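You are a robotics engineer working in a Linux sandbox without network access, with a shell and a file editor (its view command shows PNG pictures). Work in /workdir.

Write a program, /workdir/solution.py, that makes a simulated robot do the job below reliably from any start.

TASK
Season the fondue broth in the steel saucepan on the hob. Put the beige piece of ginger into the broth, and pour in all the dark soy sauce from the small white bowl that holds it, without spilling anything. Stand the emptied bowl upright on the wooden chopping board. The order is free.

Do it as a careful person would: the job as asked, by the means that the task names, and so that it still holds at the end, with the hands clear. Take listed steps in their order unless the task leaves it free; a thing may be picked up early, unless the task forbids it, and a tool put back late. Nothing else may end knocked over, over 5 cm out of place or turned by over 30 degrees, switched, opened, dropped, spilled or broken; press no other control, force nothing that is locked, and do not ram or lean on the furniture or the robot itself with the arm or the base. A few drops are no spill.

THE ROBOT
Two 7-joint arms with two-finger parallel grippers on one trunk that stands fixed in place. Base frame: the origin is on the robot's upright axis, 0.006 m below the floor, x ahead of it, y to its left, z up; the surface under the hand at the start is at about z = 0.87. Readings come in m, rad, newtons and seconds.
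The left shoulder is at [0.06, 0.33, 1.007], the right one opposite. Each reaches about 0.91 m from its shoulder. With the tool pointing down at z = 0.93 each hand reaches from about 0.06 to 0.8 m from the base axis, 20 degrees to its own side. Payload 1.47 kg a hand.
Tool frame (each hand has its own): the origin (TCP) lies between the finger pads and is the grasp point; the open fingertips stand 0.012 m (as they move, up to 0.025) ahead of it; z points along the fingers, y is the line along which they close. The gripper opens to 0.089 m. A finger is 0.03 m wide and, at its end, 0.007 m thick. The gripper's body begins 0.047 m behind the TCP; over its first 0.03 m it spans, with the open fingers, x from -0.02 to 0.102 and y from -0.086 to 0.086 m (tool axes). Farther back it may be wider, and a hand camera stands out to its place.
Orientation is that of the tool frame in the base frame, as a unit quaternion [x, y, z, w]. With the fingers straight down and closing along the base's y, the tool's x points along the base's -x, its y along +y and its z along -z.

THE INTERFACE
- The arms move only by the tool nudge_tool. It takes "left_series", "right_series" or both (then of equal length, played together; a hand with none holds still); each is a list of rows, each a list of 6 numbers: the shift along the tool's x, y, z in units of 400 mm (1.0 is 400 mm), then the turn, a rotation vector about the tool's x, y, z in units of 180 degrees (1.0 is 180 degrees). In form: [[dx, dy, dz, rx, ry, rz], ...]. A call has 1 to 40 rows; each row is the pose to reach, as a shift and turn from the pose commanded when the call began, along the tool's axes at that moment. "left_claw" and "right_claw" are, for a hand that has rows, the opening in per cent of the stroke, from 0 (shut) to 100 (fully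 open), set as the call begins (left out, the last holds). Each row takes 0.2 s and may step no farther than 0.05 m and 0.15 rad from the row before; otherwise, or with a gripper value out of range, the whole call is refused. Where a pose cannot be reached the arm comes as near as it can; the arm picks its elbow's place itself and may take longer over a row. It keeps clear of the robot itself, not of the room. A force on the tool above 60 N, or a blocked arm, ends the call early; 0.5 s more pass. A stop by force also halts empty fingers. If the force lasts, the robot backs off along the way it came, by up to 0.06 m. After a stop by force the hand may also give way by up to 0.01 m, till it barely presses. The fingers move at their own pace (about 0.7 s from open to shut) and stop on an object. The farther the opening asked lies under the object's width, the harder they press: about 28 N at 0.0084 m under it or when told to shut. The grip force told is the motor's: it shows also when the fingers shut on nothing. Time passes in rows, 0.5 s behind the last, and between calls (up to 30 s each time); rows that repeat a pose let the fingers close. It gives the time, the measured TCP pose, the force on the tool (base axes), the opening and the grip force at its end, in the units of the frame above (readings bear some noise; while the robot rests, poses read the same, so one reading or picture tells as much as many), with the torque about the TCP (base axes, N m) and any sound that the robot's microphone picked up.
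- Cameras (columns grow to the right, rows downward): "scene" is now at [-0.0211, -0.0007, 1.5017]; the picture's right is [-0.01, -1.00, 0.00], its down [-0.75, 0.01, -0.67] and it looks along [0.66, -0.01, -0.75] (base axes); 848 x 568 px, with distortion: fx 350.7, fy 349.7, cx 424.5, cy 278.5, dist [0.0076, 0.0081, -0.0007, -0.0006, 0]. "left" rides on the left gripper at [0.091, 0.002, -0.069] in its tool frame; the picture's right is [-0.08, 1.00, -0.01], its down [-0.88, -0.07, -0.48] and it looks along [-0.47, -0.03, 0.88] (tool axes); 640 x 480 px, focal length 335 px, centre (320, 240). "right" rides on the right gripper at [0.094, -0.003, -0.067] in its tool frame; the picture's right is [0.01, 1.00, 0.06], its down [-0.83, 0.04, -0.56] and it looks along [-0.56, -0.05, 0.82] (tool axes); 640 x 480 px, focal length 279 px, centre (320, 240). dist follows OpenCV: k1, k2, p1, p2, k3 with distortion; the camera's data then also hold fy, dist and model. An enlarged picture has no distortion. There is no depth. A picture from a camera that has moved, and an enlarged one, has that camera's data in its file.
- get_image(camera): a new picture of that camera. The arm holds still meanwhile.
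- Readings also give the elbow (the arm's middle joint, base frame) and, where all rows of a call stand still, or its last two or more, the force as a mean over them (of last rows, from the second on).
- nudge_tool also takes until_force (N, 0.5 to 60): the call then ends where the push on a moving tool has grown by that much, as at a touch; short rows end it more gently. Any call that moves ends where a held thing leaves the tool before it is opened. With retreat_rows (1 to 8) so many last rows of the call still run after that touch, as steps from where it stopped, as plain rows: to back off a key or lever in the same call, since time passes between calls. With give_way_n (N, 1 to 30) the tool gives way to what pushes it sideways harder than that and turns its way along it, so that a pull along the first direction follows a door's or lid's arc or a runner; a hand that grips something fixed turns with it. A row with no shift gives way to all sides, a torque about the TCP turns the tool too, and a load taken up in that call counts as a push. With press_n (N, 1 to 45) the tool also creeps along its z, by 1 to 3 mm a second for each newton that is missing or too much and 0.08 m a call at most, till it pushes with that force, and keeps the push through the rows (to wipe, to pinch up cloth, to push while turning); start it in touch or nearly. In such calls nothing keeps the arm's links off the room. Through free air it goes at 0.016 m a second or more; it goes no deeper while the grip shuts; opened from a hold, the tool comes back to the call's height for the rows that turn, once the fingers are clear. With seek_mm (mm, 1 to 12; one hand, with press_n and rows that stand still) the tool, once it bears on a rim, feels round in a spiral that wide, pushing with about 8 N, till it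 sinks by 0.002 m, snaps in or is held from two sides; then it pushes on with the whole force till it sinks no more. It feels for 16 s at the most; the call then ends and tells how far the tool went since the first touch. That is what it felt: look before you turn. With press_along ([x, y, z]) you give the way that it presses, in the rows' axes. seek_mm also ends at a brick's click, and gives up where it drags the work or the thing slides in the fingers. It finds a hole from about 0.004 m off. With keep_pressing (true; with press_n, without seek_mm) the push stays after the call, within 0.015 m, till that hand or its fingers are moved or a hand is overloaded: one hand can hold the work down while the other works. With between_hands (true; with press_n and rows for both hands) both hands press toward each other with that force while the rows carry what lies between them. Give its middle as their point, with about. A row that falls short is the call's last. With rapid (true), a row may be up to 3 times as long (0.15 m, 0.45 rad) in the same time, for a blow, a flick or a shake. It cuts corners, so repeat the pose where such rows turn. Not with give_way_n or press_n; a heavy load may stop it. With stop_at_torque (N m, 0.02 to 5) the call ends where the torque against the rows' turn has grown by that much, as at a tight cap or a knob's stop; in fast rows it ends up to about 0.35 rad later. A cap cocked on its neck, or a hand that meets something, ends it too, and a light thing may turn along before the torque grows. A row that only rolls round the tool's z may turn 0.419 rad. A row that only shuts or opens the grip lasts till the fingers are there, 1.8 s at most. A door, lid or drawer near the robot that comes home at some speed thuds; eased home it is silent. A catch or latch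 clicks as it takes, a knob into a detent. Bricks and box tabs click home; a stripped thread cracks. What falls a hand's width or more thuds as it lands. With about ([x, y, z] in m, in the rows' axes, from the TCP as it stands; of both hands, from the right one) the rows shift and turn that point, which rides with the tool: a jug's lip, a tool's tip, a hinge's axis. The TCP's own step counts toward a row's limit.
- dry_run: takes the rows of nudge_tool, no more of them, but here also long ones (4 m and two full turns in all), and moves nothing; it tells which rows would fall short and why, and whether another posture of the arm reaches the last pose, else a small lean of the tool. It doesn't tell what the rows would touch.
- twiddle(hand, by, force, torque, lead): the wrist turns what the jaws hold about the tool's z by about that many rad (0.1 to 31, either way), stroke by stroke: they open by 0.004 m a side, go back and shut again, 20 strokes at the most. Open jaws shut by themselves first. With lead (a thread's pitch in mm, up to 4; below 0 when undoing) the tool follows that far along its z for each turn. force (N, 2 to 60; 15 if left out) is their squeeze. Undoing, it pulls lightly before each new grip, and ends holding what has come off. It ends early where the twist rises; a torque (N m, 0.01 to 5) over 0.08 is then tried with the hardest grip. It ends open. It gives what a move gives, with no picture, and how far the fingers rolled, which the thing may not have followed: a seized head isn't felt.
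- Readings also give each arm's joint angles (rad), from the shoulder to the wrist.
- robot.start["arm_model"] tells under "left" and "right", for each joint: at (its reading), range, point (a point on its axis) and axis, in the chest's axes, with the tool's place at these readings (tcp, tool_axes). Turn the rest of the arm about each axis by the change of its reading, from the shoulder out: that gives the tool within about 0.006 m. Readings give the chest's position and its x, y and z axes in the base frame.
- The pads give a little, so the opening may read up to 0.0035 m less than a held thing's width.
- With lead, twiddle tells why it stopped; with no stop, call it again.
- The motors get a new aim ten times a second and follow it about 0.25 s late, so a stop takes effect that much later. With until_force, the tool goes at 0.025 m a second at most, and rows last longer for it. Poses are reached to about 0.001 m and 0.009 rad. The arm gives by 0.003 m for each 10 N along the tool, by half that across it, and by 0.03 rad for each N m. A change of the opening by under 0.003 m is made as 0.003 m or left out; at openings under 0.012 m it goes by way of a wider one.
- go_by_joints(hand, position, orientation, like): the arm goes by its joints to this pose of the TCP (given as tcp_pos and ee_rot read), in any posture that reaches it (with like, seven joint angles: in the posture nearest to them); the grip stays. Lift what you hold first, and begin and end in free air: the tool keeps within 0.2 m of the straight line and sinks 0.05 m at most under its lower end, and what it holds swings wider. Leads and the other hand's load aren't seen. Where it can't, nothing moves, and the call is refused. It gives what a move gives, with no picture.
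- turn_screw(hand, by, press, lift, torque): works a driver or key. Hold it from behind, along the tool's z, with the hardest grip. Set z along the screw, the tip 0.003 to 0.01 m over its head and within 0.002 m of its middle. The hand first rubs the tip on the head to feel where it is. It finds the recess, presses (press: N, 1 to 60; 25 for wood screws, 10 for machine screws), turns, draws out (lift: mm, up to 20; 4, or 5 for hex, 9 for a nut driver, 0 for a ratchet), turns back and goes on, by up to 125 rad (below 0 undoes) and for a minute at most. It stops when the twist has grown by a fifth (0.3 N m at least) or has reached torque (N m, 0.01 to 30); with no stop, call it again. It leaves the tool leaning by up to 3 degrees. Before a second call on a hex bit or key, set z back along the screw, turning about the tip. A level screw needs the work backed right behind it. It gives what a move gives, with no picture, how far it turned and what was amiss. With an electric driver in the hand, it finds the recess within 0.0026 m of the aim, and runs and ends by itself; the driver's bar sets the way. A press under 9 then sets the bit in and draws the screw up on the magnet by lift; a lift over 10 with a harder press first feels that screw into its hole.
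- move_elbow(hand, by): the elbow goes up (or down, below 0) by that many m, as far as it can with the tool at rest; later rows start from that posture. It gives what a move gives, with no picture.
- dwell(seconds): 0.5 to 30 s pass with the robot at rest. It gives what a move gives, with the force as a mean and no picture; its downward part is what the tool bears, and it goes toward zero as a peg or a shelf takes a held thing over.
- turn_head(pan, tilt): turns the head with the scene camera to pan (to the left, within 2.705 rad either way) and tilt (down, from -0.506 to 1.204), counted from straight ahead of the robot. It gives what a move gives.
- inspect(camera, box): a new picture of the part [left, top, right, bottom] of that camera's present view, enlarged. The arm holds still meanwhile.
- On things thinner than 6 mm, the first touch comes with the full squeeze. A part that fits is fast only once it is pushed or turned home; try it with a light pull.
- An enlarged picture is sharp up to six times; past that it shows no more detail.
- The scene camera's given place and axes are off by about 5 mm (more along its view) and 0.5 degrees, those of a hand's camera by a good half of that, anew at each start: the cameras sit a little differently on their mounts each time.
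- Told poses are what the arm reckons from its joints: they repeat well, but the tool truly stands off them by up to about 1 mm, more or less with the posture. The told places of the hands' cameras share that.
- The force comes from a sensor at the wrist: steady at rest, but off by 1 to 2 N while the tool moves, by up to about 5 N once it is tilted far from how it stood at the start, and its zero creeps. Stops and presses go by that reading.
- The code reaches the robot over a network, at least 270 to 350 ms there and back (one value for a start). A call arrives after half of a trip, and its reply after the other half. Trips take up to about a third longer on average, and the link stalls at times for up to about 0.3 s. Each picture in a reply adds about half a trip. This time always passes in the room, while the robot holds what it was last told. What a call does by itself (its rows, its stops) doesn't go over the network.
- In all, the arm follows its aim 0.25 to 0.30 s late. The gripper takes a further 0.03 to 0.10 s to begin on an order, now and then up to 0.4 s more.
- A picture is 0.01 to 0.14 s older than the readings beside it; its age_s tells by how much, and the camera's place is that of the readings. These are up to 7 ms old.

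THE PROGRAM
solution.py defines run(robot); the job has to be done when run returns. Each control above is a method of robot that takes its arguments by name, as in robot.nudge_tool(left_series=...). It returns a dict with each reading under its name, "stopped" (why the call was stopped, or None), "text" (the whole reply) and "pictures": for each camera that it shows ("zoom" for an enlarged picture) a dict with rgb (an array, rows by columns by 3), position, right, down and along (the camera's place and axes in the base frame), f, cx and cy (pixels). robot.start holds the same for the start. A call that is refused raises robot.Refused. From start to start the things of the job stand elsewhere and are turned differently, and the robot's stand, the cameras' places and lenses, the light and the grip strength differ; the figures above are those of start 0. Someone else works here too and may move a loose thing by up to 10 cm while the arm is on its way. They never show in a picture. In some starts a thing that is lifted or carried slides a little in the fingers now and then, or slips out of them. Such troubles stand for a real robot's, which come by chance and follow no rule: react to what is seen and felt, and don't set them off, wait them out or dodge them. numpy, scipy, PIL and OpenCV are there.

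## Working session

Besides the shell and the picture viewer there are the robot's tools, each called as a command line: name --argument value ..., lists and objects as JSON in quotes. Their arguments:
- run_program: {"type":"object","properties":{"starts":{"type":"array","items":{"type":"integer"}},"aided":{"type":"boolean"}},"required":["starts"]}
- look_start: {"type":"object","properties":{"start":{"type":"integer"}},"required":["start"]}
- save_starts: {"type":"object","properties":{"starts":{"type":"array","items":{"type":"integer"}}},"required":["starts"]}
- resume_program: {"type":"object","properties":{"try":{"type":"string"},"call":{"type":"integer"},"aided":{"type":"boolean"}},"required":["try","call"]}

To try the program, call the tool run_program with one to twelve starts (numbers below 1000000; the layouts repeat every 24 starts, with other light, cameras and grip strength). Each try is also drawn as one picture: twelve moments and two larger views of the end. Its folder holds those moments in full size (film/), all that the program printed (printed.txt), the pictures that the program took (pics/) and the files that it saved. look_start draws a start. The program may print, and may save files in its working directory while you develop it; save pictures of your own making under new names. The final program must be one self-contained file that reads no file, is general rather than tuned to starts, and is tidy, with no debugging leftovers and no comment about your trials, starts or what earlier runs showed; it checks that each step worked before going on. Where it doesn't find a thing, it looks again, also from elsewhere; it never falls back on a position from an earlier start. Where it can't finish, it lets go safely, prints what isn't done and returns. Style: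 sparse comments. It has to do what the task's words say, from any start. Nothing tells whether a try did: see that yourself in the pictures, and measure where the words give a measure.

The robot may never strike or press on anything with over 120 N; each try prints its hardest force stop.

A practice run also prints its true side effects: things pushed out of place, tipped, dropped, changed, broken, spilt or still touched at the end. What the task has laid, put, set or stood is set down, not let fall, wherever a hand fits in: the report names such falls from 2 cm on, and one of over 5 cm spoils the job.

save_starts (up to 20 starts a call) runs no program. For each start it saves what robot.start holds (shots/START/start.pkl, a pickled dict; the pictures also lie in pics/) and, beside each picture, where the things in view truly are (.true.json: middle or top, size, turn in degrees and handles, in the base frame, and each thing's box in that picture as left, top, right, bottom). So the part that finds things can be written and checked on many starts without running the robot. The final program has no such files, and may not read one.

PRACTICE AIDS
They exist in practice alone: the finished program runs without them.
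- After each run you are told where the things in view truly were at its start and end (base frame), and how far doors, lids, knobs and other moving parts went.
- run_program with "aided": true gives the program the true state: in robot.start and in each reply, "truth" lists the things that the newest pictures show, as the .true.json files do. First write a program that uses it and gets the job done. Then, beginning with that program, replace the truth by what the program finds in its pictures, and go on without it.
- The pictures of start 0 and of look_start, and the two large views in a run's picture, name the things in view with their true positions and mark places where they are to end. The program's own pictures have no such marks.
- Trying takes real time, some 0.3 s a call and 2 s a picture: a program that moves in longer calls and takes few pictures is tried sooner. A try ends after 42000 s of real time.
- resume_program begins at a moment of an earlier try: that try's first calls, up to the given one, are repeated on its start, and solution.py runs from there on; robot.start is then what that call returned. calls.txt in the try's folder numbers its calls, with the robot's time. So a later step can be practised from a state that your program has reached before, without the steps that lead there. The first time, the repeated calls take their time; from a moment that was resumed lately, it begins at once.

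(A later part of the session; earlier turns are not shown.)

View /workdir/dev/m0.png

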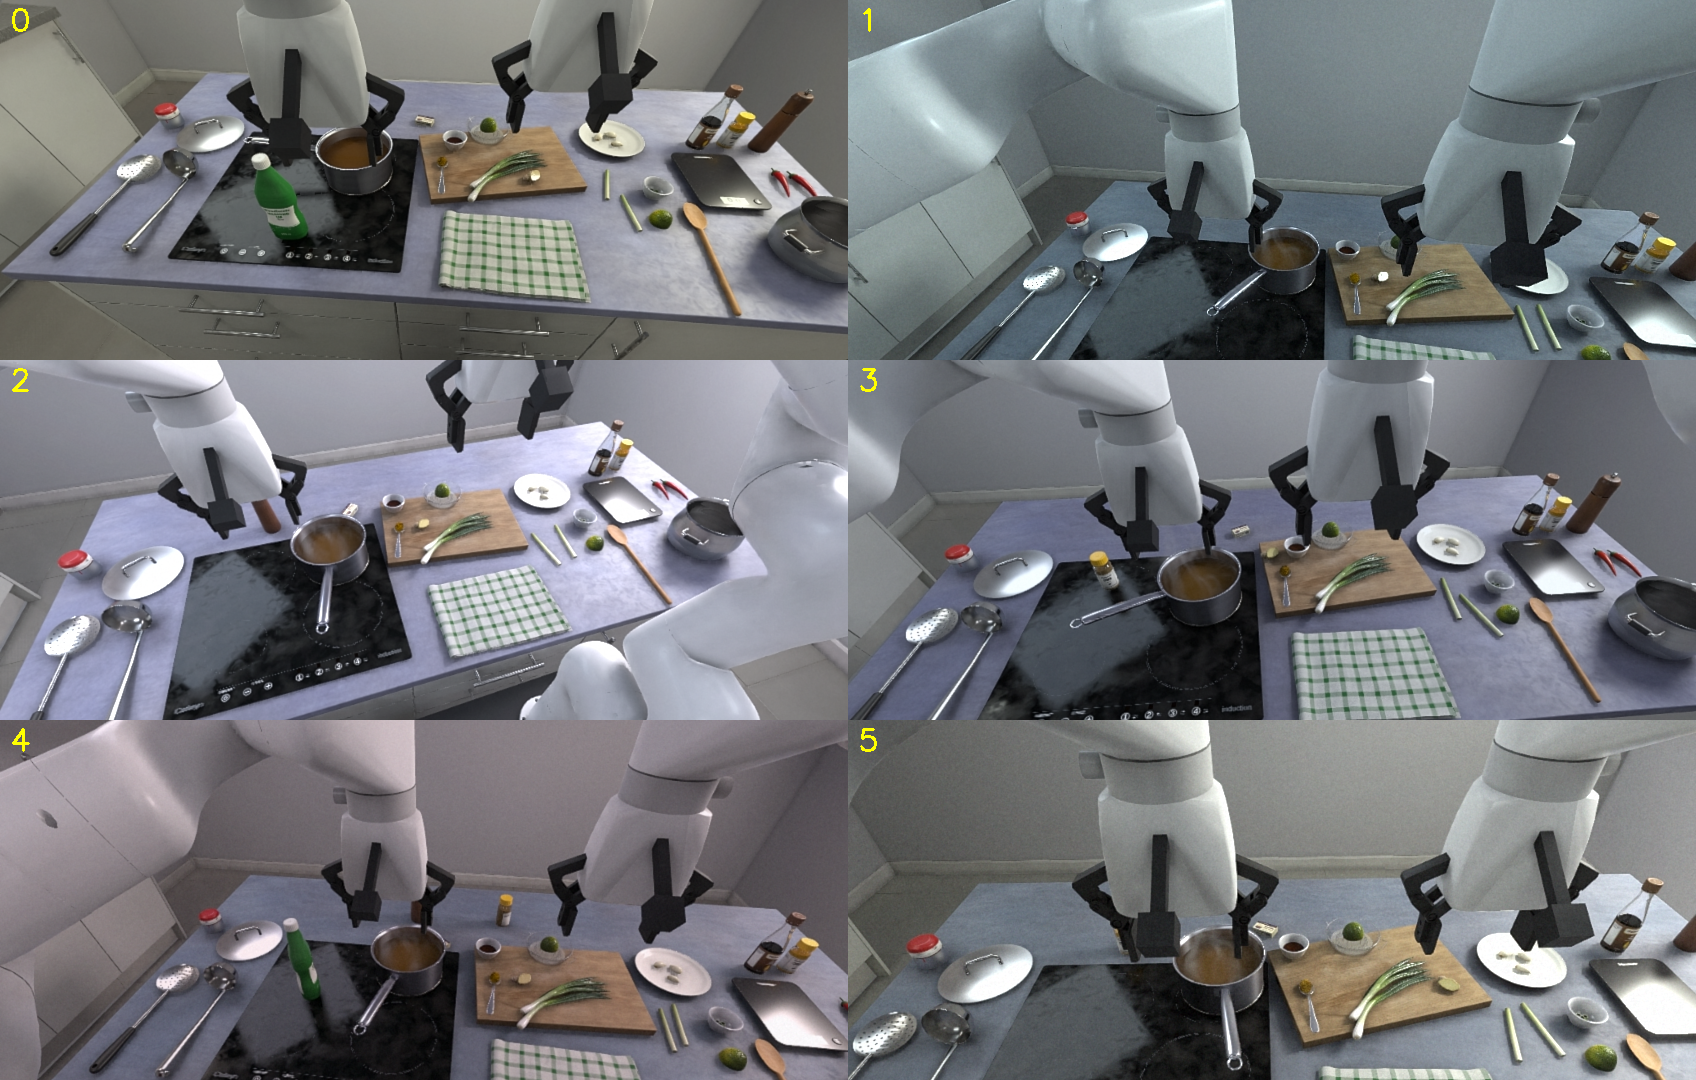

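View /workdir/dev/m1.png

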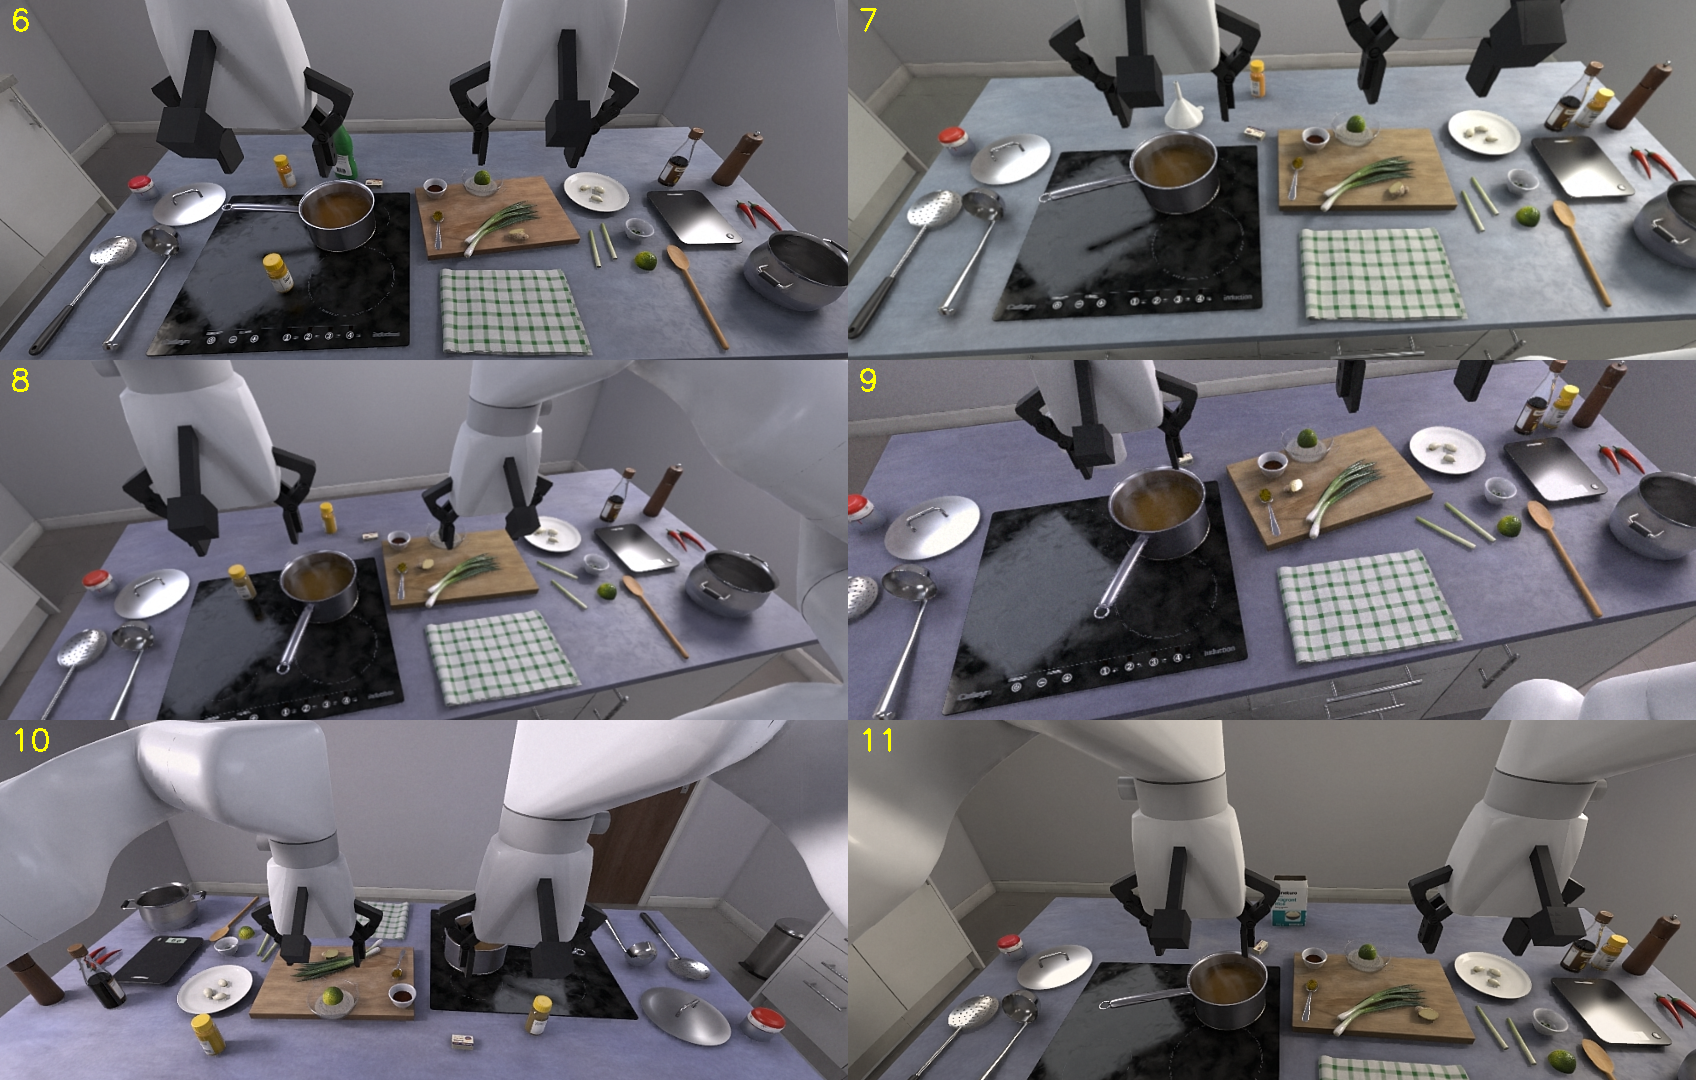

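View /workdir/dev/m2.png

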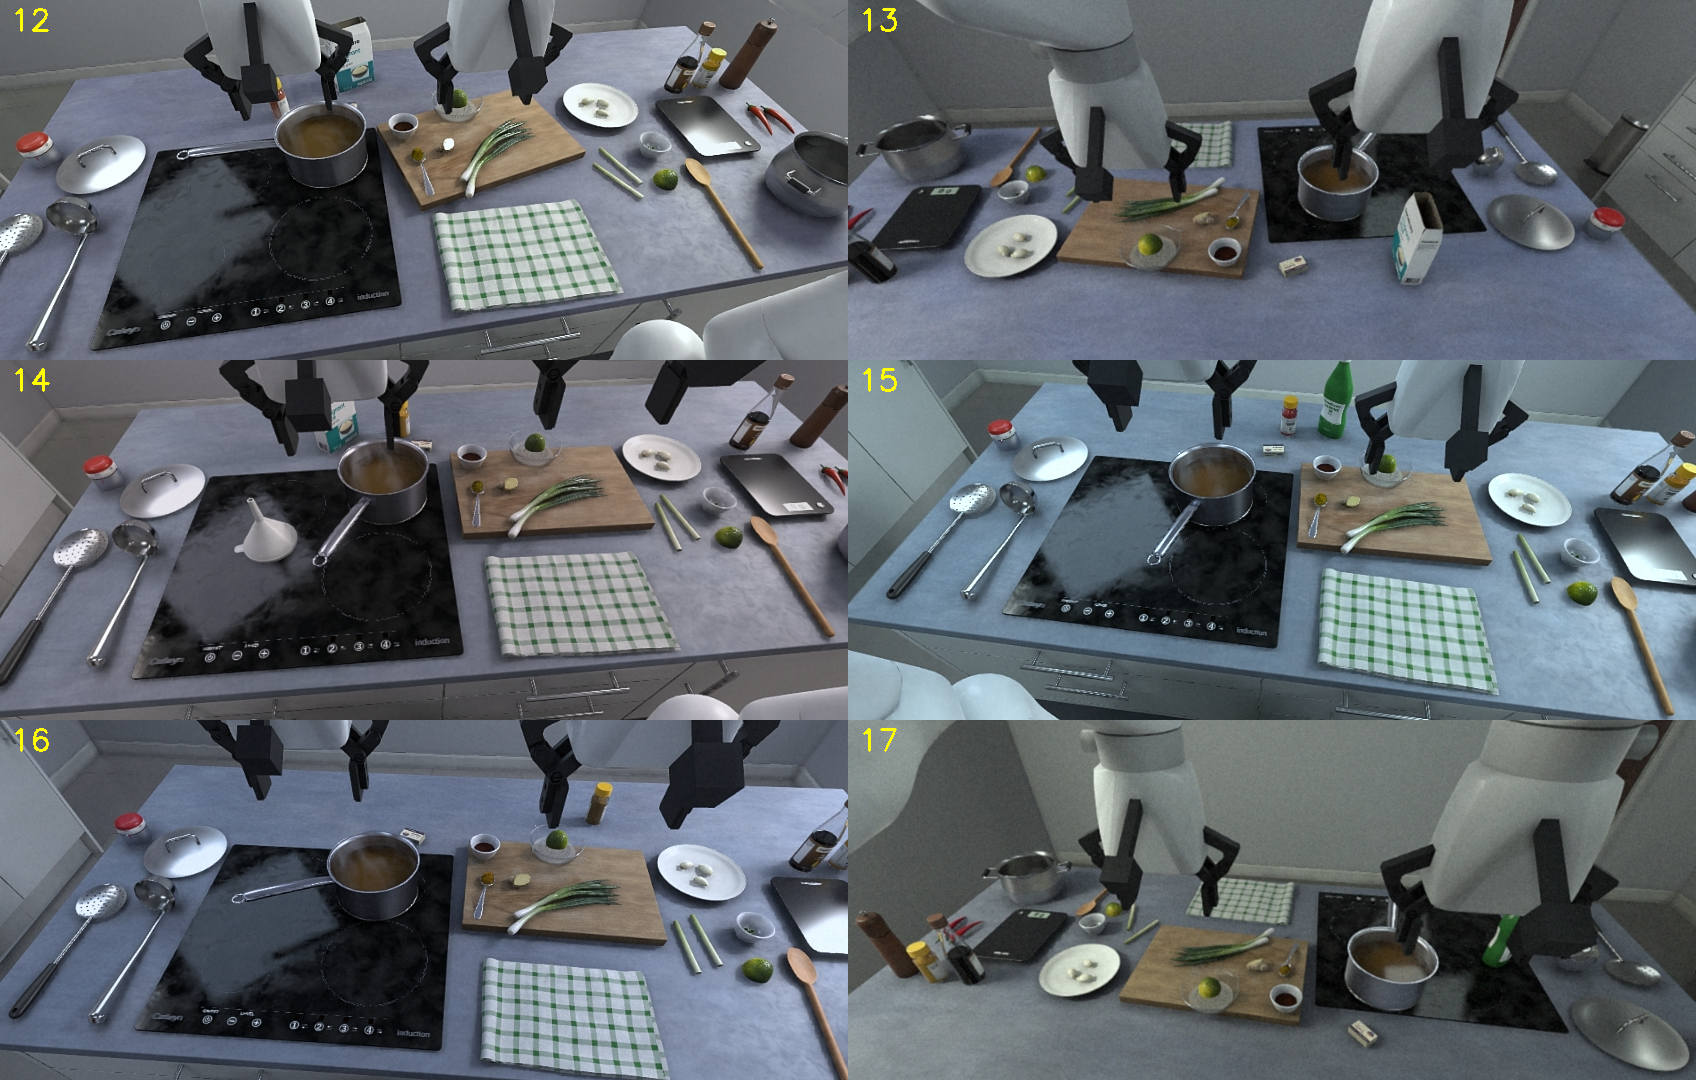

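View /workdir/dev/m3.png

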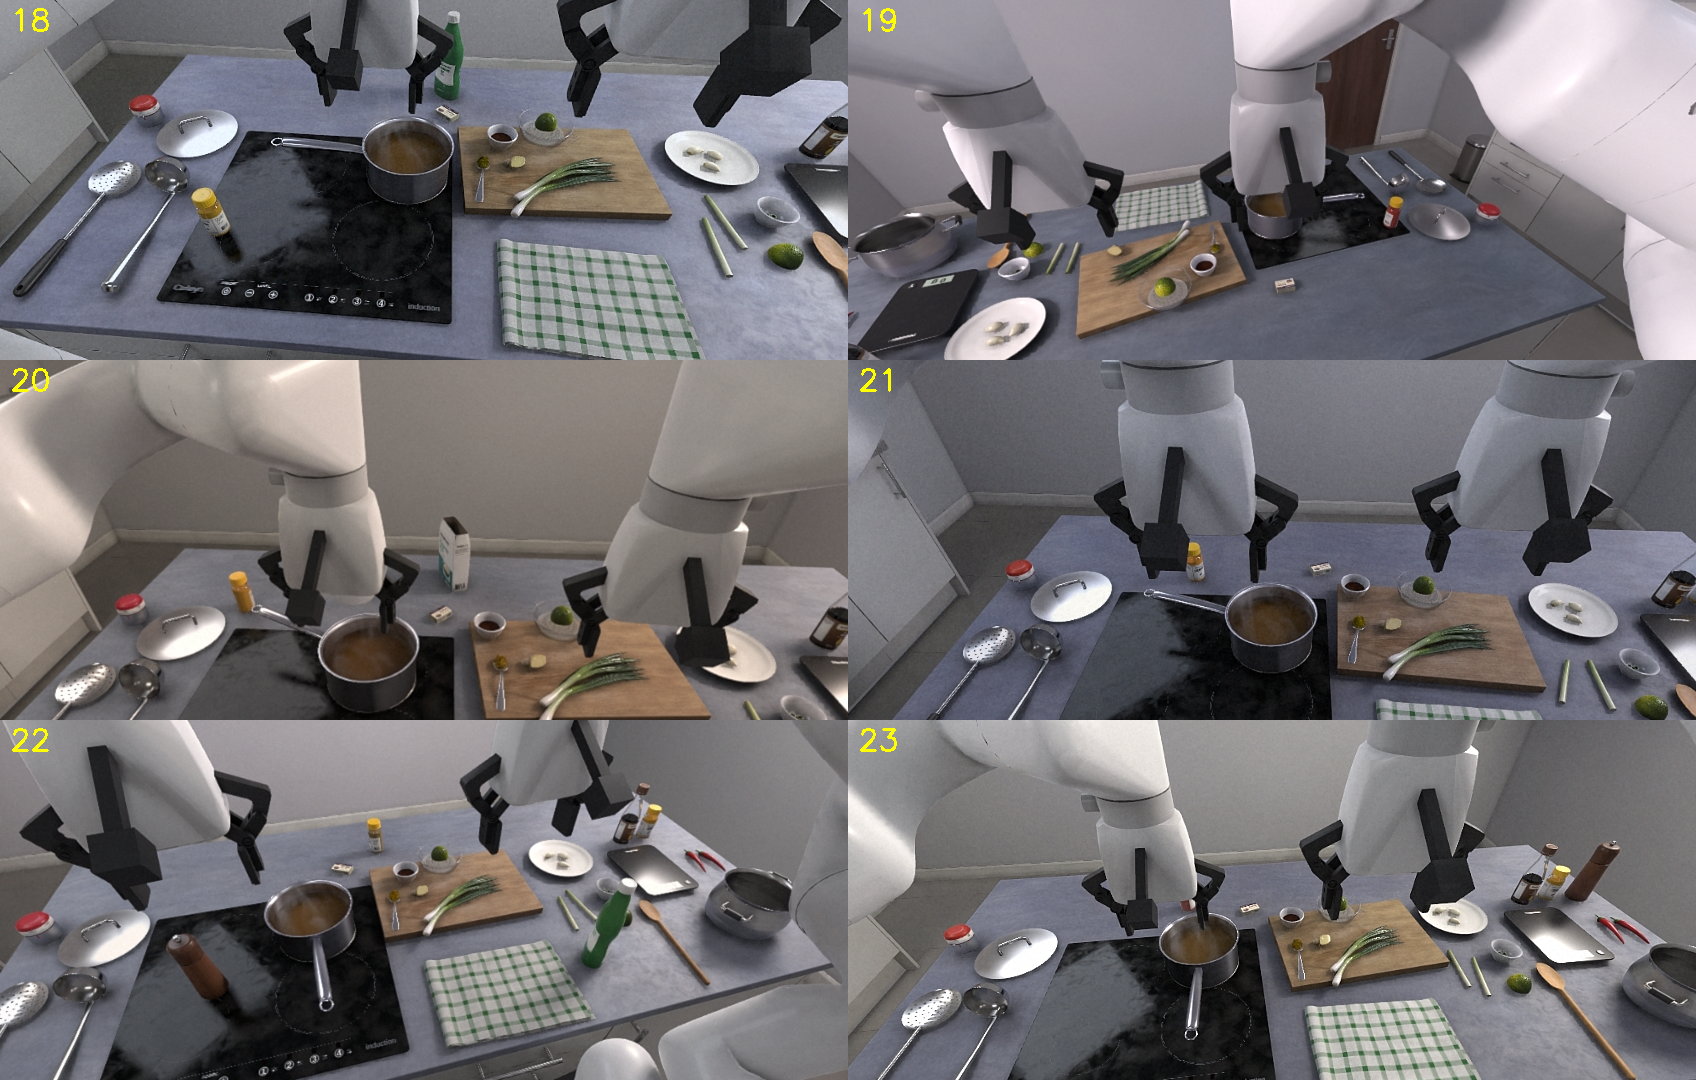

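```bash
cd /workdir; cat > dev/cams.py <<'E'
import pickle,numpy as np
from scipy.spatial.transform import Rotation as Rot
np.set_printoptions(precision=2,suppress=True,linewidth=200)
for s in range(0,40,2):
    d=pickle.load(open(f'shots/{s}/start.pkl','rb'))
    p=d['pictures']['scene']
    out=f"{s} scene {p['position']} f{p['f']:.0f} {p['rgb'].shape[:2]} {p.get('model')} {np.array(p.get('dist',[0]))[:2]} head {d['head pan, tilt']}"
    for h in ('left','right'):
        p=d['pictures'][h];R=Rot.from_quat(d[h+'_ee_rot']).as_matrix()
        out+=f" | {np.array(d[h+'_tcp_pos'])} {np.round(1000*R.T@(p['position']-d[h+'_tcp_pos'])).astype(int)} {R.T@p['along']} f{p['f']:.0f} {'D' if 'dist' in p else ''}"
    print(out)
E
python3 dev/cams.py
cat > solution.py <<'E'
import numpy as np, pickle, time
from scipy.spatial.transform import Rotation as Rot

def tool_rot(yaw, lean):
    return (Rot.from_euler('z', yaw) * Rot.from_euler('y', -lean)).as_matrix() @ np.diag([1., -1, -1])

def run(robot):
    s = robot.start
    T = {t['name']: t for t in s['truth']}
    print(T.keys())
    def zoom(name, m):
        b = T[name]['box']; print(name, b)
    r = robot.inspect(camera='scene', box=[410, 160, 600, 280]); print(r['text'], {k: (v if k != 'rgb' else v.shape) for k, v in r['pictures']['zoom'].items()})
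    b = np.array(T['small sauce bowl']['centre']); g = np.array(T['ginger piece']['centre'])
    def go(h, p, R):
        r = robot.go_by_joints(hand=h, position=list(map(float, p)), orientation=Rot.from_matrix(R).as_quat().tolist())
        print(r['text']); return r
    go('right', [0.55, -0.2, 1.15], tool_rot(0.2, 0.6))
    r = robot.get_image(camera='right'); print(r['text'], r.keys())
    r = robot.get_image(camera='left')
    r = robot.nudge_tool(right_series=[[0, 0, 0.05, 0, 0, 0]], right_claw=40); print(r['text'], r['pictures'].keys())
    r = robot.get_image(camera='scene')
    r = robot.dry_run(right_series=[[0, 0, 0.1, 0, 0, 0], [0.5, 0, 0.5, 0, 0, 0], [1, 0, 1, 0, 0, 0]]); print(r)
    go('right', g + [-0.03, 0, 0.09], tool_rot(0.1, 0.6))
    r = robot.nudge_tool(right_series=[[0, 0, 0.0, 0, 0, 0]], right_claw=100)
    r = robot.get_image(camera='right')
    go('right', b + [-0.13, -0.04, 0.06], tool_rot(0.3, 1.1))
    r = robot.get_image(camera='right')
    r = robot.inspect(camera='right', box=[220, 80, 420, 230]); print(r['text'])
    r = robot.inspect(camera='scene', box=[300, 160, 440, 270]); print(r['text'])
E
```

```text
0 scene [-0.02 -0.    1.5 ] f351 (568, 848) radial [0.01 0.01] head [-0.01, 0.843] | [0.31 0.1  1.26] [ 92   2 -69] [-0.47 -0.03  0.88] f335  | [ 0.35 -0.17  1.27] [ 93  -3 -67] [-0.56 -0.05  0.83] f279 
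2 scene [-0.03 -0.02  1.5 ] f322 (568, 848) radial [ 0.03 -0.01] head [-0.321, 0.915] | [0.38 0.1  1.18] [ 92  -3 -66] [-0.51 -0.02  0.86] f314  | [ 0.32 -0.22  1.29] [ 83   5 -66] [-0.58  0.01  0.81] f310 
4 scene [-0.02  0.01  1.51] f355 (568, 848) radial [-0.02  0.  ] head [0.138, 0.716] | [0.37 0.12 1.22] [ 84  -4 -62] [-0.56  0.02  0.83] f345  | [ 0.36 -0.16  1.25] [ 84  -1 -66] [-0.46  0.01  0.89] f283 
6 scene [-0.02  0.    1.51] f352 (568, 848) radial [ 0.04 -0.02] head [0.045, 0.796] | [0.27 0.17 1.3 ] [ 91   5 -67] [-0.45  0.01  0.89] f310  | [ 0.31 -0.09  1.29] [ 84  -1 -66] [-0.58 -0.05  0.81] f326 
8 scene [-0.02 -0.02  1.51] f340 (568, 848) radial [-0.02  0.  ] head [-0.208, 0.798] | [0.31 0.1  1.29] [ 92   1 -68] [-0.49 -0.01  0.87] f280  | [ 0.34 -0.19  1.22] [ 86  -4 -69] [-0.55 -0.04  0.83] f341 
10 scene [-0.01  0.    1.52] f344 (568, 848) radial [ 0. -0.] head [0.033, 0.66] | [0.37 0.13 1.21] [ 91  -1 -69] [-0.58 -0.03  0.81] f297  | [ 0.3  -0.11  1.26] [ 87  -5 -70] [-0.55  0.05  0.83] f323 
12 scene [-0.02 -0.01  1.5 ] f400 (568, 848) radial [-0.02 -0.  ] head [-0.182, 0.887] | [0.39 0.07 1.21] [ 92  -7 -66] [-0.52  0.03  0.86] f309  | [ 0.35 -0.17  1.21] [ 90  -2 -68] [-0.57  0.    0.82] f295 
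14 scene [-0.03 -0.01  1.5 ] f390 (568, 848) radial [-0.03  0.  ] head [-0.087, 0.915] | [0.32 0.05 1.27] [ 90   3 -66] [-0.58  0.06  0.81] f314  | [ 0.27 -0.18  1.32] [ 89  -5 -69] [-0.55  0.05  0.83] f331 
16 scene [-0.02  0.    1.5 ] f437 (568, 848) radial [ 0.02 -0.01] head [0.019, 0.906] | [0.37 0.13 1.25] [ 91  -6 -65] [-0.53  0.03  0.85] f305  | [ 0.29 -0.14  1.28] [ 93  -4 -66] [-0.5  -0.02  0.87] f291 
18 scene [-0.02  0.01  1.5 ] f411 (568, 848) radial [ 0.04 -0.01] head [0.154, 0.846] | [0.38 0.11 1.23] [ 85  -2 -63] [-0.58  0.03  0.81] f283  | [ 0.29 -0.13  1.31] [ 89  -4 -67] [-0.52 -0.03  0.85] f339 
20 scene [-0.01  0.01  1.52] f430 (568, 848) radial [ 0.   -0.01] head [0.141, 0.602] | [0.36 0.15 1.21] [ 93   1 -68] [-0.51 -0.04  0.86] f312  | [ 0.35 -0.17  1.21] [ 91   5 -68] [-0.59 -0.02  0.81] f334 
22 scene [-0.03 -0.03  1.5 ] f365 (568, 848) radial [-0. -0.] head [-0.374, 0.815] | [0.31 0.07 1.28] [ 95  -6 -68] [-0.53  0.04  0.85] f298  | [ 0.29 -0.27  1.27] [ 86  -3 -70] [-0.55  0.04  0.83] f338 
24 scene [-0.01  0.01  1.53] f381 (568, 848) radial [ 0.03 -0.01] head [0.141, 0.492] | [0.38 0.1  1.22] [ 84  -6 -64] [-0.48  0.02  0.87] f313  | [ 0.36 -0.15  1.22] [ 89  -4 -70] [-0.54  0.02  0.84] f281 
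26 scene [-0.03 -0.01  1.5 ] f435 (568, 848) radial [ 0.05 -0.01] head [-0.133, 0.916] | [0.32 0.05 1.26] [ 89   2 -65] [-0.57 -0.05  0.82] f313  | [ 0.32 -0.22  1.28] [ 92  -1 -68] [-0.56 -0.07  0.82] f312 
28 scene [-0.01  0.01  1.52] f365 (568, 848) radial [ 0.04 -0.03] head [0.113, 0.679] | [0.36 0.15 1.25] [ 91   1 -67] [-0.52 -0.02  0.85] f297  | [ 0.29 -0.15  1.28] [ 87   0 -66] [-0.55 -0.02  0.83] f290 
30 scene [-0.01  0.02  1.52] f410 (568, 848) radial [-0.03 -0.02] head [0.176, 0.63] | [0.28 0.15 1.26] [ 89   4 -67] [-0.44  0.06  0.9 ] f351  | [ 0.29 -0.13  1.29] [ 84  -1 -66] [-0.54 -0.05  0.84] f335 
32 scene [-0.03 -0.02  1.49] f390 (568, 848) radial [ 0.03 -0.01] head [-0.232, 0.997] | [0.3  0.11 1.27] [ 91  -1 -66] [-0.58 -0.03  0.81] f308  | [ 0.33 -0.21  1.24] [ 88   5 -64] [-0.58  0.03  0.81] f301 
34 scene [-0.01  0.    1.53] f336 (568, 848) radial [0.   0.01] head [0.01, 0.553] | [0.27 0.54 1.24] [ 85  -2 -66] [-0.5   0.07  0.86] f290  | [ 0.36 -0.15  1.23] [ 93   3 -68] [-0.57 -0.05  0.82] f324 
36 scene [-0.02 -0.01  1.51] f345 (568, 848) radial [-0.  0.] head [-0.113, 0.742] | [0.37 0.13 1.24] [ 90   1 -64] [-0.51  0.05  0.86] f344  | [ 0.29 -0.14  1.29] [ 88  -1 -66] [-0.57  0.03  0.82] f340 
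38 scene [-0.02 -0.01  1.51] f381 (568, 848) radial [-0.   -0.01] head [-0.11, 0.798] | [0.38 0.1  1.23] [ 88  -2 -63] [-0.55  0.    0.84] f332  | [ 0.33 -0.21  1.23] [ 90  -3 -69] [-0.54  0.05  0.84] f317 
```

run_program --starts '[0]' --aided true

```text
start 0: the program ran to its end; ended at 15 s after 14 calls; force stops 0; side effects: none; picture: runs/003_start0/film.png
truly, at the start (base frame, m): ginger piece middle [0.656, -0.291, 0.903], turned -75.0 degrees; saucepan middle [0.708, 0.252, 0.926], turned 85.0 degrees; small sauce bowl middle [0.796, -0.101, 0.909], turned -84.0 degrees; chopping board top [0.744, -0.216, 0.892], turned -84.0 degrees; lid middle [0.498, 0.292, 1.084], turned -92.0 degrees; washing-up liquid bottle middle [0.498, 0.292, 0.982], turned -92.0 degrees; four zone key middle [0.423, 0.156, 0.875], slid to -0.0 (shut 0.0, open 0.001); tea towel middle [0.438, -0.202, 0.873], its own corners [[0.316, -0.343, 0.871], [0.32, -0.342, 0.873], [0.32, -0.335, 0.874], [0.32, -0.331, 0.876]], 26% lying open; three zone key middle [0.426, 0.198, 0.875], slid to -0.0 (shut 0.0, open 0.001); two zone key middle [0.43, 0.239, 0.875], slid to -0.0 (shut 0.0, open 0.001); one zone key middle [0.433, 0.28, 0.875], slid to -0.0 (shut 0.0, open 0.001)
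truly, at the end (base frame, m): ginger piece middle [0.656, -0.291, 0.903], turned -75.0 degrees; saucepan middle [0.708, 0.252, 0.926], turned 85.0 degrees; small sauce bowl middle [0.796, -0.101, 0.909], turned -84.0 degrees; chopping board top [0.744, -0.216, 0.892], turned -84.0 degrees; spring onion middle [0.662, -0.172, 0.899], turned -84.0 degrees; spring onion middle [0.62, -0.156, 0.9], turned -84.0 degrees; teaspoon middle [0.674, -0.061, 0.898], turned -3.0 degrees; oak chopping board middle [0.744, -0.216, 0.881], turned -84.0 degrees; spring onion leaf middle [0.734, -0.245, 0.895], turned to 0.0 degrees (shut -70.0, open 70.0); spring onion leaf middle [0.699, -0.262, 0.895], turned to 0.0 degrees (shut -70.0, open 70.0); spring onion leaf middle [0.692, -0.269, 0.896], turned to 0.0 degrees (shut -70.0, open 70.0); spring onion leaf middle [0.726, -0.27, 0.894], turned to -0.0 degrees (shut -70.0, open 70.0); spring onion leaf middle [0.72, -0.277, 0.899], turned to -0.0 degrees (shut -70.0, open 70.0); spring onion leaf middle [0.736, -0.271, 0.901], turned to -0.0 degrees (shut -70.0, open 70.0); lime half middle [0.85, -0.201, 0.933], turned -84.0 degrees; glass citrus juicer middle [0.844, -0.207, 0.916], turned 137.0 degrees
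truly, parts that move: four zone key slides from 0 (shut) to 1 (open) mm: -0 at the start, -0 to -0 on the way, -0 at the end; three zone key slides from 0 (shut) to 1 (open) mm: -0 at the start, -0 to -0 on the way, -0 at the end; two zone key slides from 0 (shut) to 1 (open) mm: -0 at the start, -0 to -0 on the way, -0 at the end; one zone key slides from 0 (shut) to 1 (open) mm: -0 at the start, -0 to -0 on the way, -0 at the end; spring onion leaf turns from -70 (shut) to 70 (open) degrees: 0 at the start, 0 to 0 on the way, 0 at the end; spring onion leaf turns from -70 (shut) to 70 (open) degrees: 0 at the start, 0 to 0 on the way, 0 at the end; spring onion leaf turns from -70 (shut) to 70 (open) degrees: -0 at the start, -0 to -0 on the way, -0 at the end; spring onion leaf turns from -70 (shut) to 70 (open) degrees: 0 at the start, 0 to 0 on the way, 0 at the end
5, 0.0], 'pivot': [0.671, -0.17, 0.893], 'now': 0.0, 'shut_open': [-70.0, 70.0]}, {'name': 'teaspoon', 'centre': [0.674, -0.061, 0.898], 'size': [0.136, 0.029, 0.014], 'yaw': -3.0, 'tilt': 0, 'foot_top_z': [0.891, 0.905]}, {'name': 'spring onion leaf', 'centre': [0.726, -0.27, 0.894], 'moves': 'turns', 'axis': [-0.89, -0.46, 0.0], 'pivot': [0.696, -0.209, 0.894], 'now': -0.0, 'shut_open': [-70.0, 70.0]}, {'name': 'spring onion leaf', 'centre': [0.736, -0.271, 0.901], 'moves': 'turns', 'axis': [-0.84, -0.54, 0.0], 'pivot': [0.693, -0.202, 0.899], 'now': -0.0, 'shut_open': [-70.0, 70.0]}, {'name': 'oak chopping board', 'centre': [0.744, -0.216, 0.881], 'size': [0.404, 0.27, 0.021], 'yaw': -84.0, 'tilt': 0, 'foot_top_z': [0.87, 0.892]}, {'name': 'lid', 'centre': [0.498, 0.292, 1.084], 'size': [0.029, 0.029, 0.017], 'yaw': -92.0, 'tilt': 0, 'foot_top_z': [1.075, 1.093]}], 'pictures': {}}
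time: 9.2
left_tcp_pos: [0.3061, 0.0971, 1.2562]
left_ee_rot: [0.0, 1.0, 0.0, 0.001]
left_force: [0.0, -0.1, -0.1]
left_wrist_torque: [0.01, -0.01, -0.01]
left_grip_width: 0.0889
left_grasp_force: 0.1
left_joint angles: [0.679, -0.269, 0.059, 1.457, 0.016, 1.951, -2.402]
left_elbow: [0.037, 0.3451, 1.3029]
right_tcp_pos: [0.6256, -0.2913, 0.9926]
right_ee_rot: [0.954, 0.048, 0.295, -0.015]
right_force: [-0.1, -0.1, -0.4]
right_wrist_torque: [0.02, -0.04, 0.01]
right_grip_width: 0.0361
right_grasp_force: 0.0
right_joint angles: [-0.234, -0.023, 0.302, 2.25, 0.077, 0.314, -0.096]
right_elbow: [0.1061, -0.3249, 1.301]
chest position: [0.0001, 0.0, 1.0068]
chest axes: [[1.0, 0.0, 0.0], [0.0, 1.0, 0.0], [0.0, 0.0, 1.0]]
head pan, tilt: [-0.01, 0.843]
time: 13.3
left_tcp_pos: [0.3059, 0.0973, 1.2562]
left_ee_rot: [0.0, 1.0, 0.0, 0.001]
left_force: [0.1, 0.3, -0.1]
left_wrist_torque: [-0.05, 0.01, -0.01]
left_grip_width: 0.0889
left_grasp_force: 0.1
left_joint angles: [0.679, -0.269, 0.058, 1.457, 0.016, 1.951, -2.402]
left_elbow: [0.037, 0.3451, 1.3029]
right_tcp_pos: [0.6664, -0.1411, 0.9688]
right_ee_rot: [0.844, 0.129, 0.514, -0.077]
right_force: [0.0, 0.0, -0.1]
right_wrist_torque: [0.0, -0.01, 0.01]
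right_grip_width: 0.0885
right_grasp_force: 0.0
right_joint angles: [0.248, 0.312, 0.065, 2.295, 0.031, -0.562, -0.042]
right_elbow: [0.195, -0.2923, 1.27]
chest position: [0.0, 0.0, 1.0068]
chest axes: [[1.0, 0.0001, 0.0], [-0.0001, 1.0, 0.0], [0.0, 0.0, 1.0]]
head pan, tilt: [-0.01, 0.843]
3.20 times; it has an f, cx and cy of its own
5.19 times; it has an f, cx and cy of its own
```

```bash
cd /workdir/runs/003_start0; ls . pics film; cat calls.txt; grep -v '^left_\|^right_\|^chest' printed.txt | cut -c1-900 | head -30
```

```text
.:
calls.txt
film
film.png
pics
printed.txt
solution.py

film:
00_0s.png
01_0s.png
02_7s.png
03_7s.png
04_7s.png
05_7s.png
06_7s.png
07_13s.png
08_13s.png
09_13s.png
10_15s.png
11_15s.png

pics:
000_left.json
000_left.png
000_right.json
000_right.png
000_scene.json
000_scene.png
001_zoom.json
001_zoom.png
003_right.json
003_right.png
004_left.json
004_left.png
007_scene.json
007_scene.png
011_right.json
011_right.png
014_right.json
014_right.png
015_zoom.json
015_zoom.png
016_zoom.json
016_zoom.png
1 0.2 s inspect
2 4.0 s go_by_joints
3 4.4 s get_image
4 4.9 s get_image
5 6.7 s nudge_tool
6 7.0 s get_image
7 7.6 s dry_run
8 9.2 s go_by_joints
9 10.7 s nudge_tool
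10 11.0 s get_image
11 13.3 s go_by_joints
12 13.8 s get_image
13 14.3 s inspect
14 14.9 s inspect
dict_keys(['ginger piece', 'saucepan', 'small sauce bowl', 'chopping board', 'lid', 'washing-up liquid bottle', 'four zone key', 'tea towel', 'three zone key', 'two zone key', 'one zone key'])
4.47 times; it has an f, cx and cy of its own {'position': array([-2.1100e-02, -7.0000e-04,  1.5017e+00]), 'right': array([-0.0097, -1.    ,  0.    ]), 'down': array([-0.7468,  0.0072, -0.665 ]), 'along': array([ 0.6649, -0.0064, -0.7469]), 'f': 1567.8, 'cx': 64.5, 'cy': 547.4, 'age_s': 0.04, 'rgb': (572, 848, 3)}
time: 4.0
head pan, tilt: [-0.01, 0.843]
taken dict_keys(['stopped', 'text', 'taken', 'truth', 'pictures'])
time: 6.7
right joints allow a turn about the tool's z of: [3.665, -3.142]
head pan, tilt: [-0.01, 0.843] dict_keys([])
{'stopped': None, 'text': 'right hand would fall short: row 3 (row 3: the arm is stretched; short by 0.271 m and 0.0 rad; no clear posture reaches the last pose from here)', 'right hand would fall short': 'row 3 (row 3: the arm is stretched; short by 0.271 m and 0.0 rad; no clear posture reaches the last pose from here)', 'truth': [{'name': 'ginger piece', 'centre': [0.656, -0.291, 0.903], 'size': [0.05, 0.036, 0.023], 'yaw': -75.0, 'tilt': 0, 'foot_top_z': [0.892, 0.914]}, {'name': 'saucepan', 'centre': [0.708, 0.252, 0.926], 'size': [0.376, 0.189, 0.102], 'yaw': 85.0, 'tilt': 0, 'foot_top_z': [0.875, 0.977], 'handles': [[0.715, 0.341, 0.962]]}, {'name': 'small sauce bowl', 'centre': [0.796, -0.101, 0.909], 'size': [0.068, 0.066, 0.035], 'yaw': -84.0, 'tilt': 0, 'foot_top_z': [0.892, 0.927]}, {'name': 'chopping board', 'top': [0.744, -0.216, 0.892], 'size': [0.384, 0.25], 'yaw': -84.0},
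time: 9.2
head pan, tilt: [-0.01, 0.843]
time: 13.3
head pan, tilt: [-0.01, 0.843]
3.20 times; it has an f, cx and cy of its own
5.19 times; it has an f, cx and cy of its own
```

View /workdir/runs/003_start0/film.png

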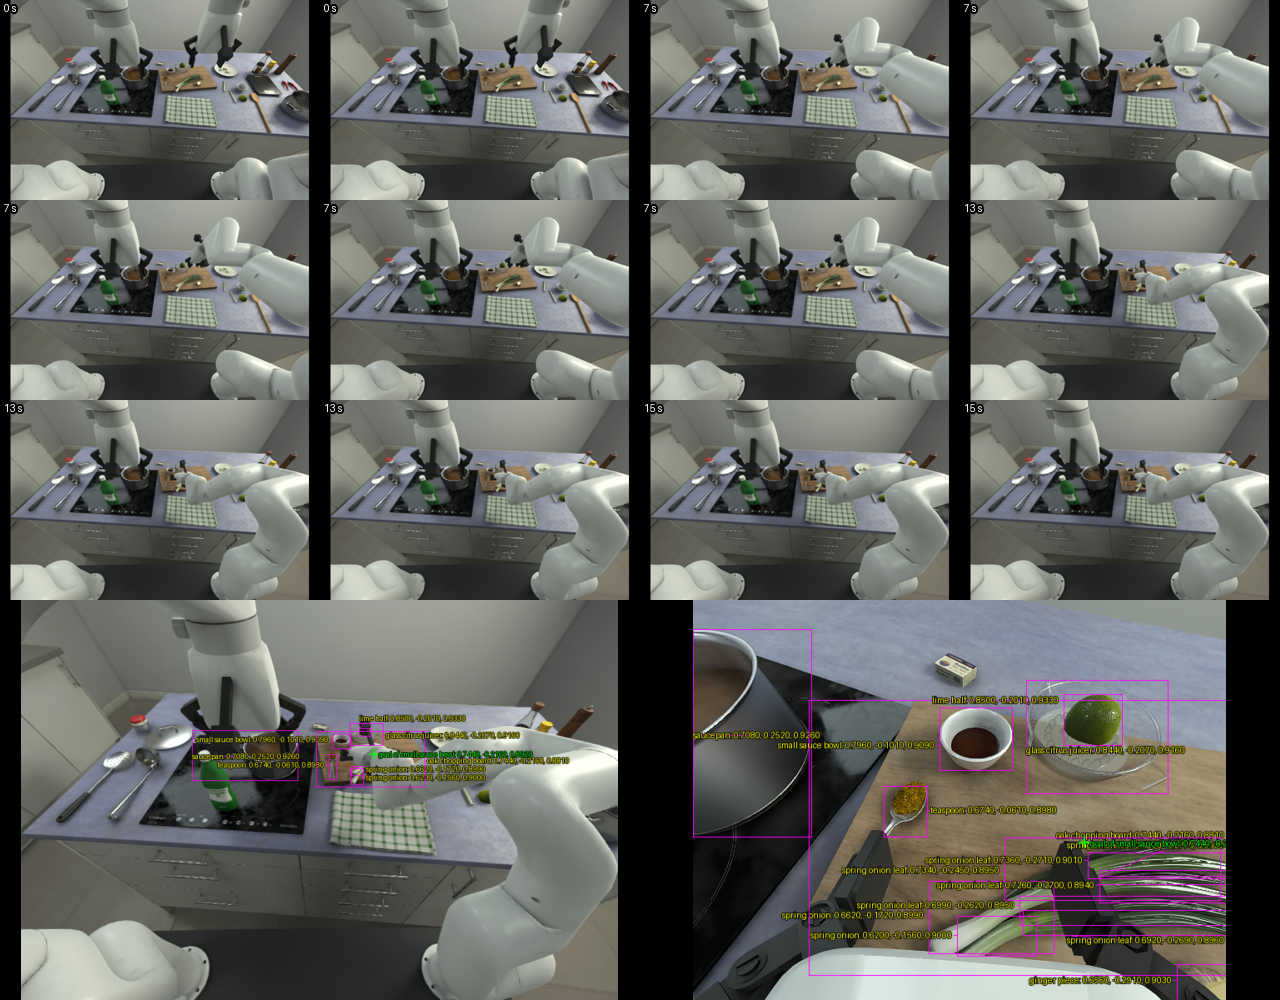

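```bash
cd /workdir; cat > dev/mont.py <<'E'
import cv2,numpy as np,sys
def mont(ims,out,cols=3,w=560,labels=None):
    ims=[cv2.imread(i) if isinstance(i,str) else i for i in ims]
    ims=[cv2.cvtColor(i,cv2.COLOR_GRAY2BGR) if i.ndim==2 else i for i in ims]
    ims=[cv2.resize(i,(w,int(i.shape[0]*w/i.shape[1])),interpolation=cv2.INTER_AREA if i.shape[1]>w else cv2.INTER_CUBIC) for i in ims]
    h=max(i.shape[0] for i in ims)
    ims=[np.pad(i,((0,h-i.shape[0]),(0,0),(0,0))) for i in ims]
    if labels:
        for i,l in zip(ims,labels): cv2.putText(i,str(l),(3,14),0,0.45,(0,255,255),1)
    while len(ims)%cols: ims.append(np.zeros_like(ims[0]))
    cv2.imwrite(out,np.vstack([np.hstack(ims[i:i+cols]) for i in range(0,len(ims),cols)]))
if __name__=='__main__':
    mont(sys.argv[3:],'/workdir/dev/v.png',int(sys.argv[1]),int(sys.argv[2]))
E
cd runs/003_start0/pics; python3 ../../../dev/mont.py 3 560 001_zoom.png 003_right.png 011_right.png 015_zoom.png 016_zoom.png 007_scene.png
```

```text
(no output)
```

View /workdir/dev/v.png

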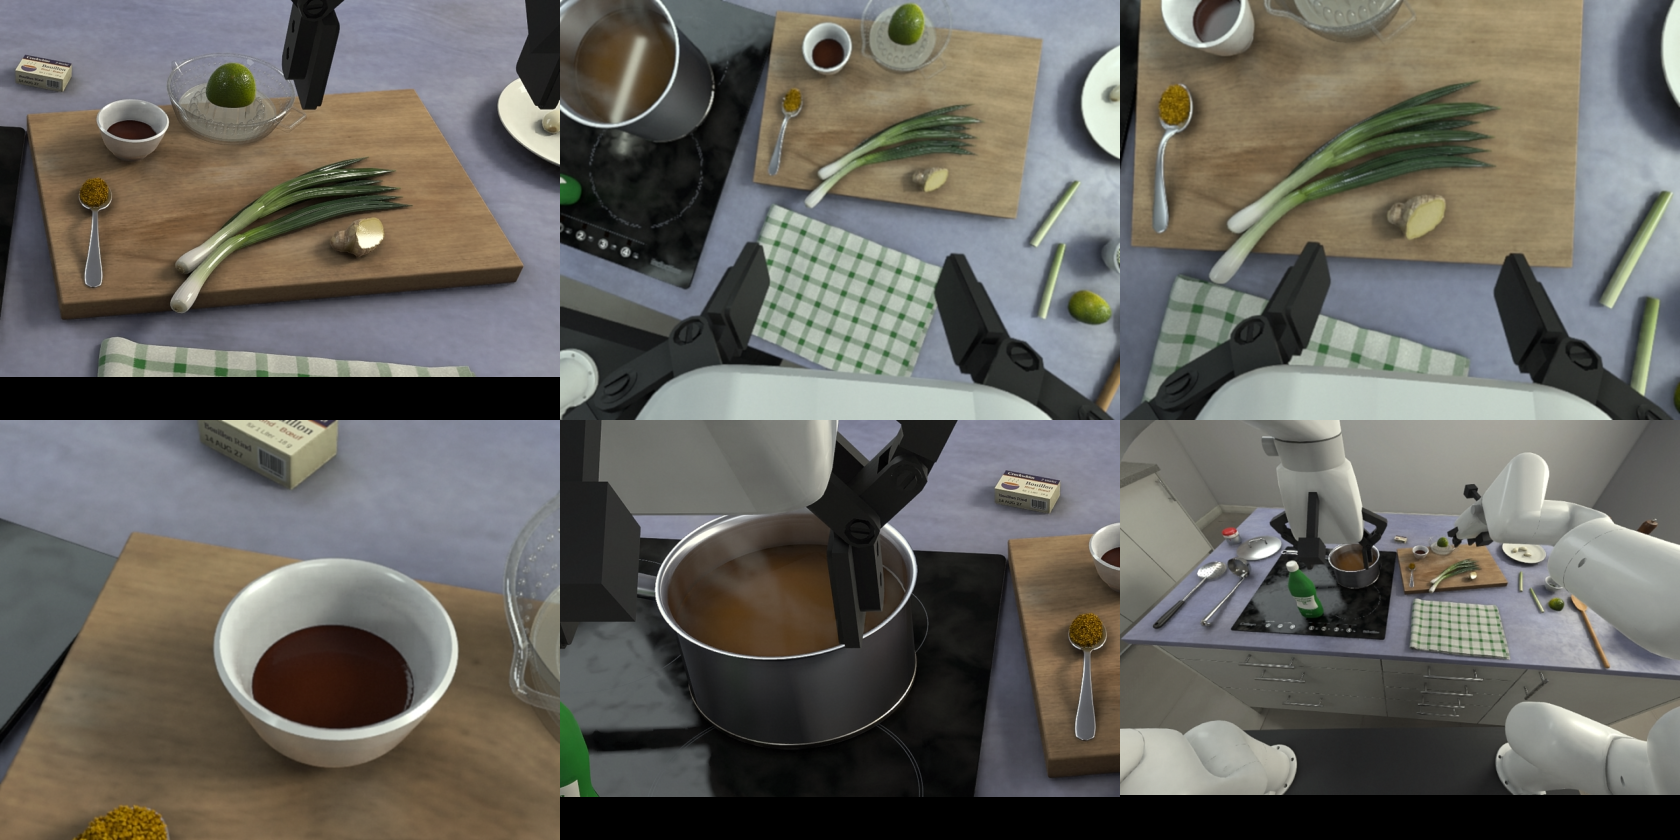

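```bash
cd /workdir; cat > solution.py <<'E'
import numpy as np, pickle, time
from scipy.spatial.transform import Rotation as Rot

def run(robot):
    out = []
    def go(h, p, R):
        return robot.go_by_joints(hand=h, position=list(map(float, p)), orientation=Rot.from_matrix(R).as_quat().tolist())
    go('left', [0.3, 0.55, 1.3], np.diag([-1., 1, -1]))
    robot.turn_head(pan=-0.2, tilt=0.6)
    c = np.array([-0.02, -0.01, 1.52]); p = np.array([0.5, 0.0, 1.15])
    v = (p + [0, -0.05, 0] - c); v /= np.linalg.norm(v)
    z = np.array([0, 1., 0]); z -= v * (v @ z); z /= np.linalg.norm(z)
    up = np.cross(v, z)
    for x, claws in ((up, [100]), (-v, [100, 75, 42])):
        go('right', p, np.c_[x, np.cross(z, x), z])
        for cl in claws:
            r = robot.nudge_tool(right_series=[[0] * 6] * 3, right_claw=cl)
            pic = robot.inspect(camera='scene', box=[310, 160, 640, 380])['pictures']['zoom']
            out.append((r, pic)); print(cl, r['right_grip_width'])
    pickle.dump(out, open('geo.pkl', 'wb'))
E
```

```text
(no output)
```

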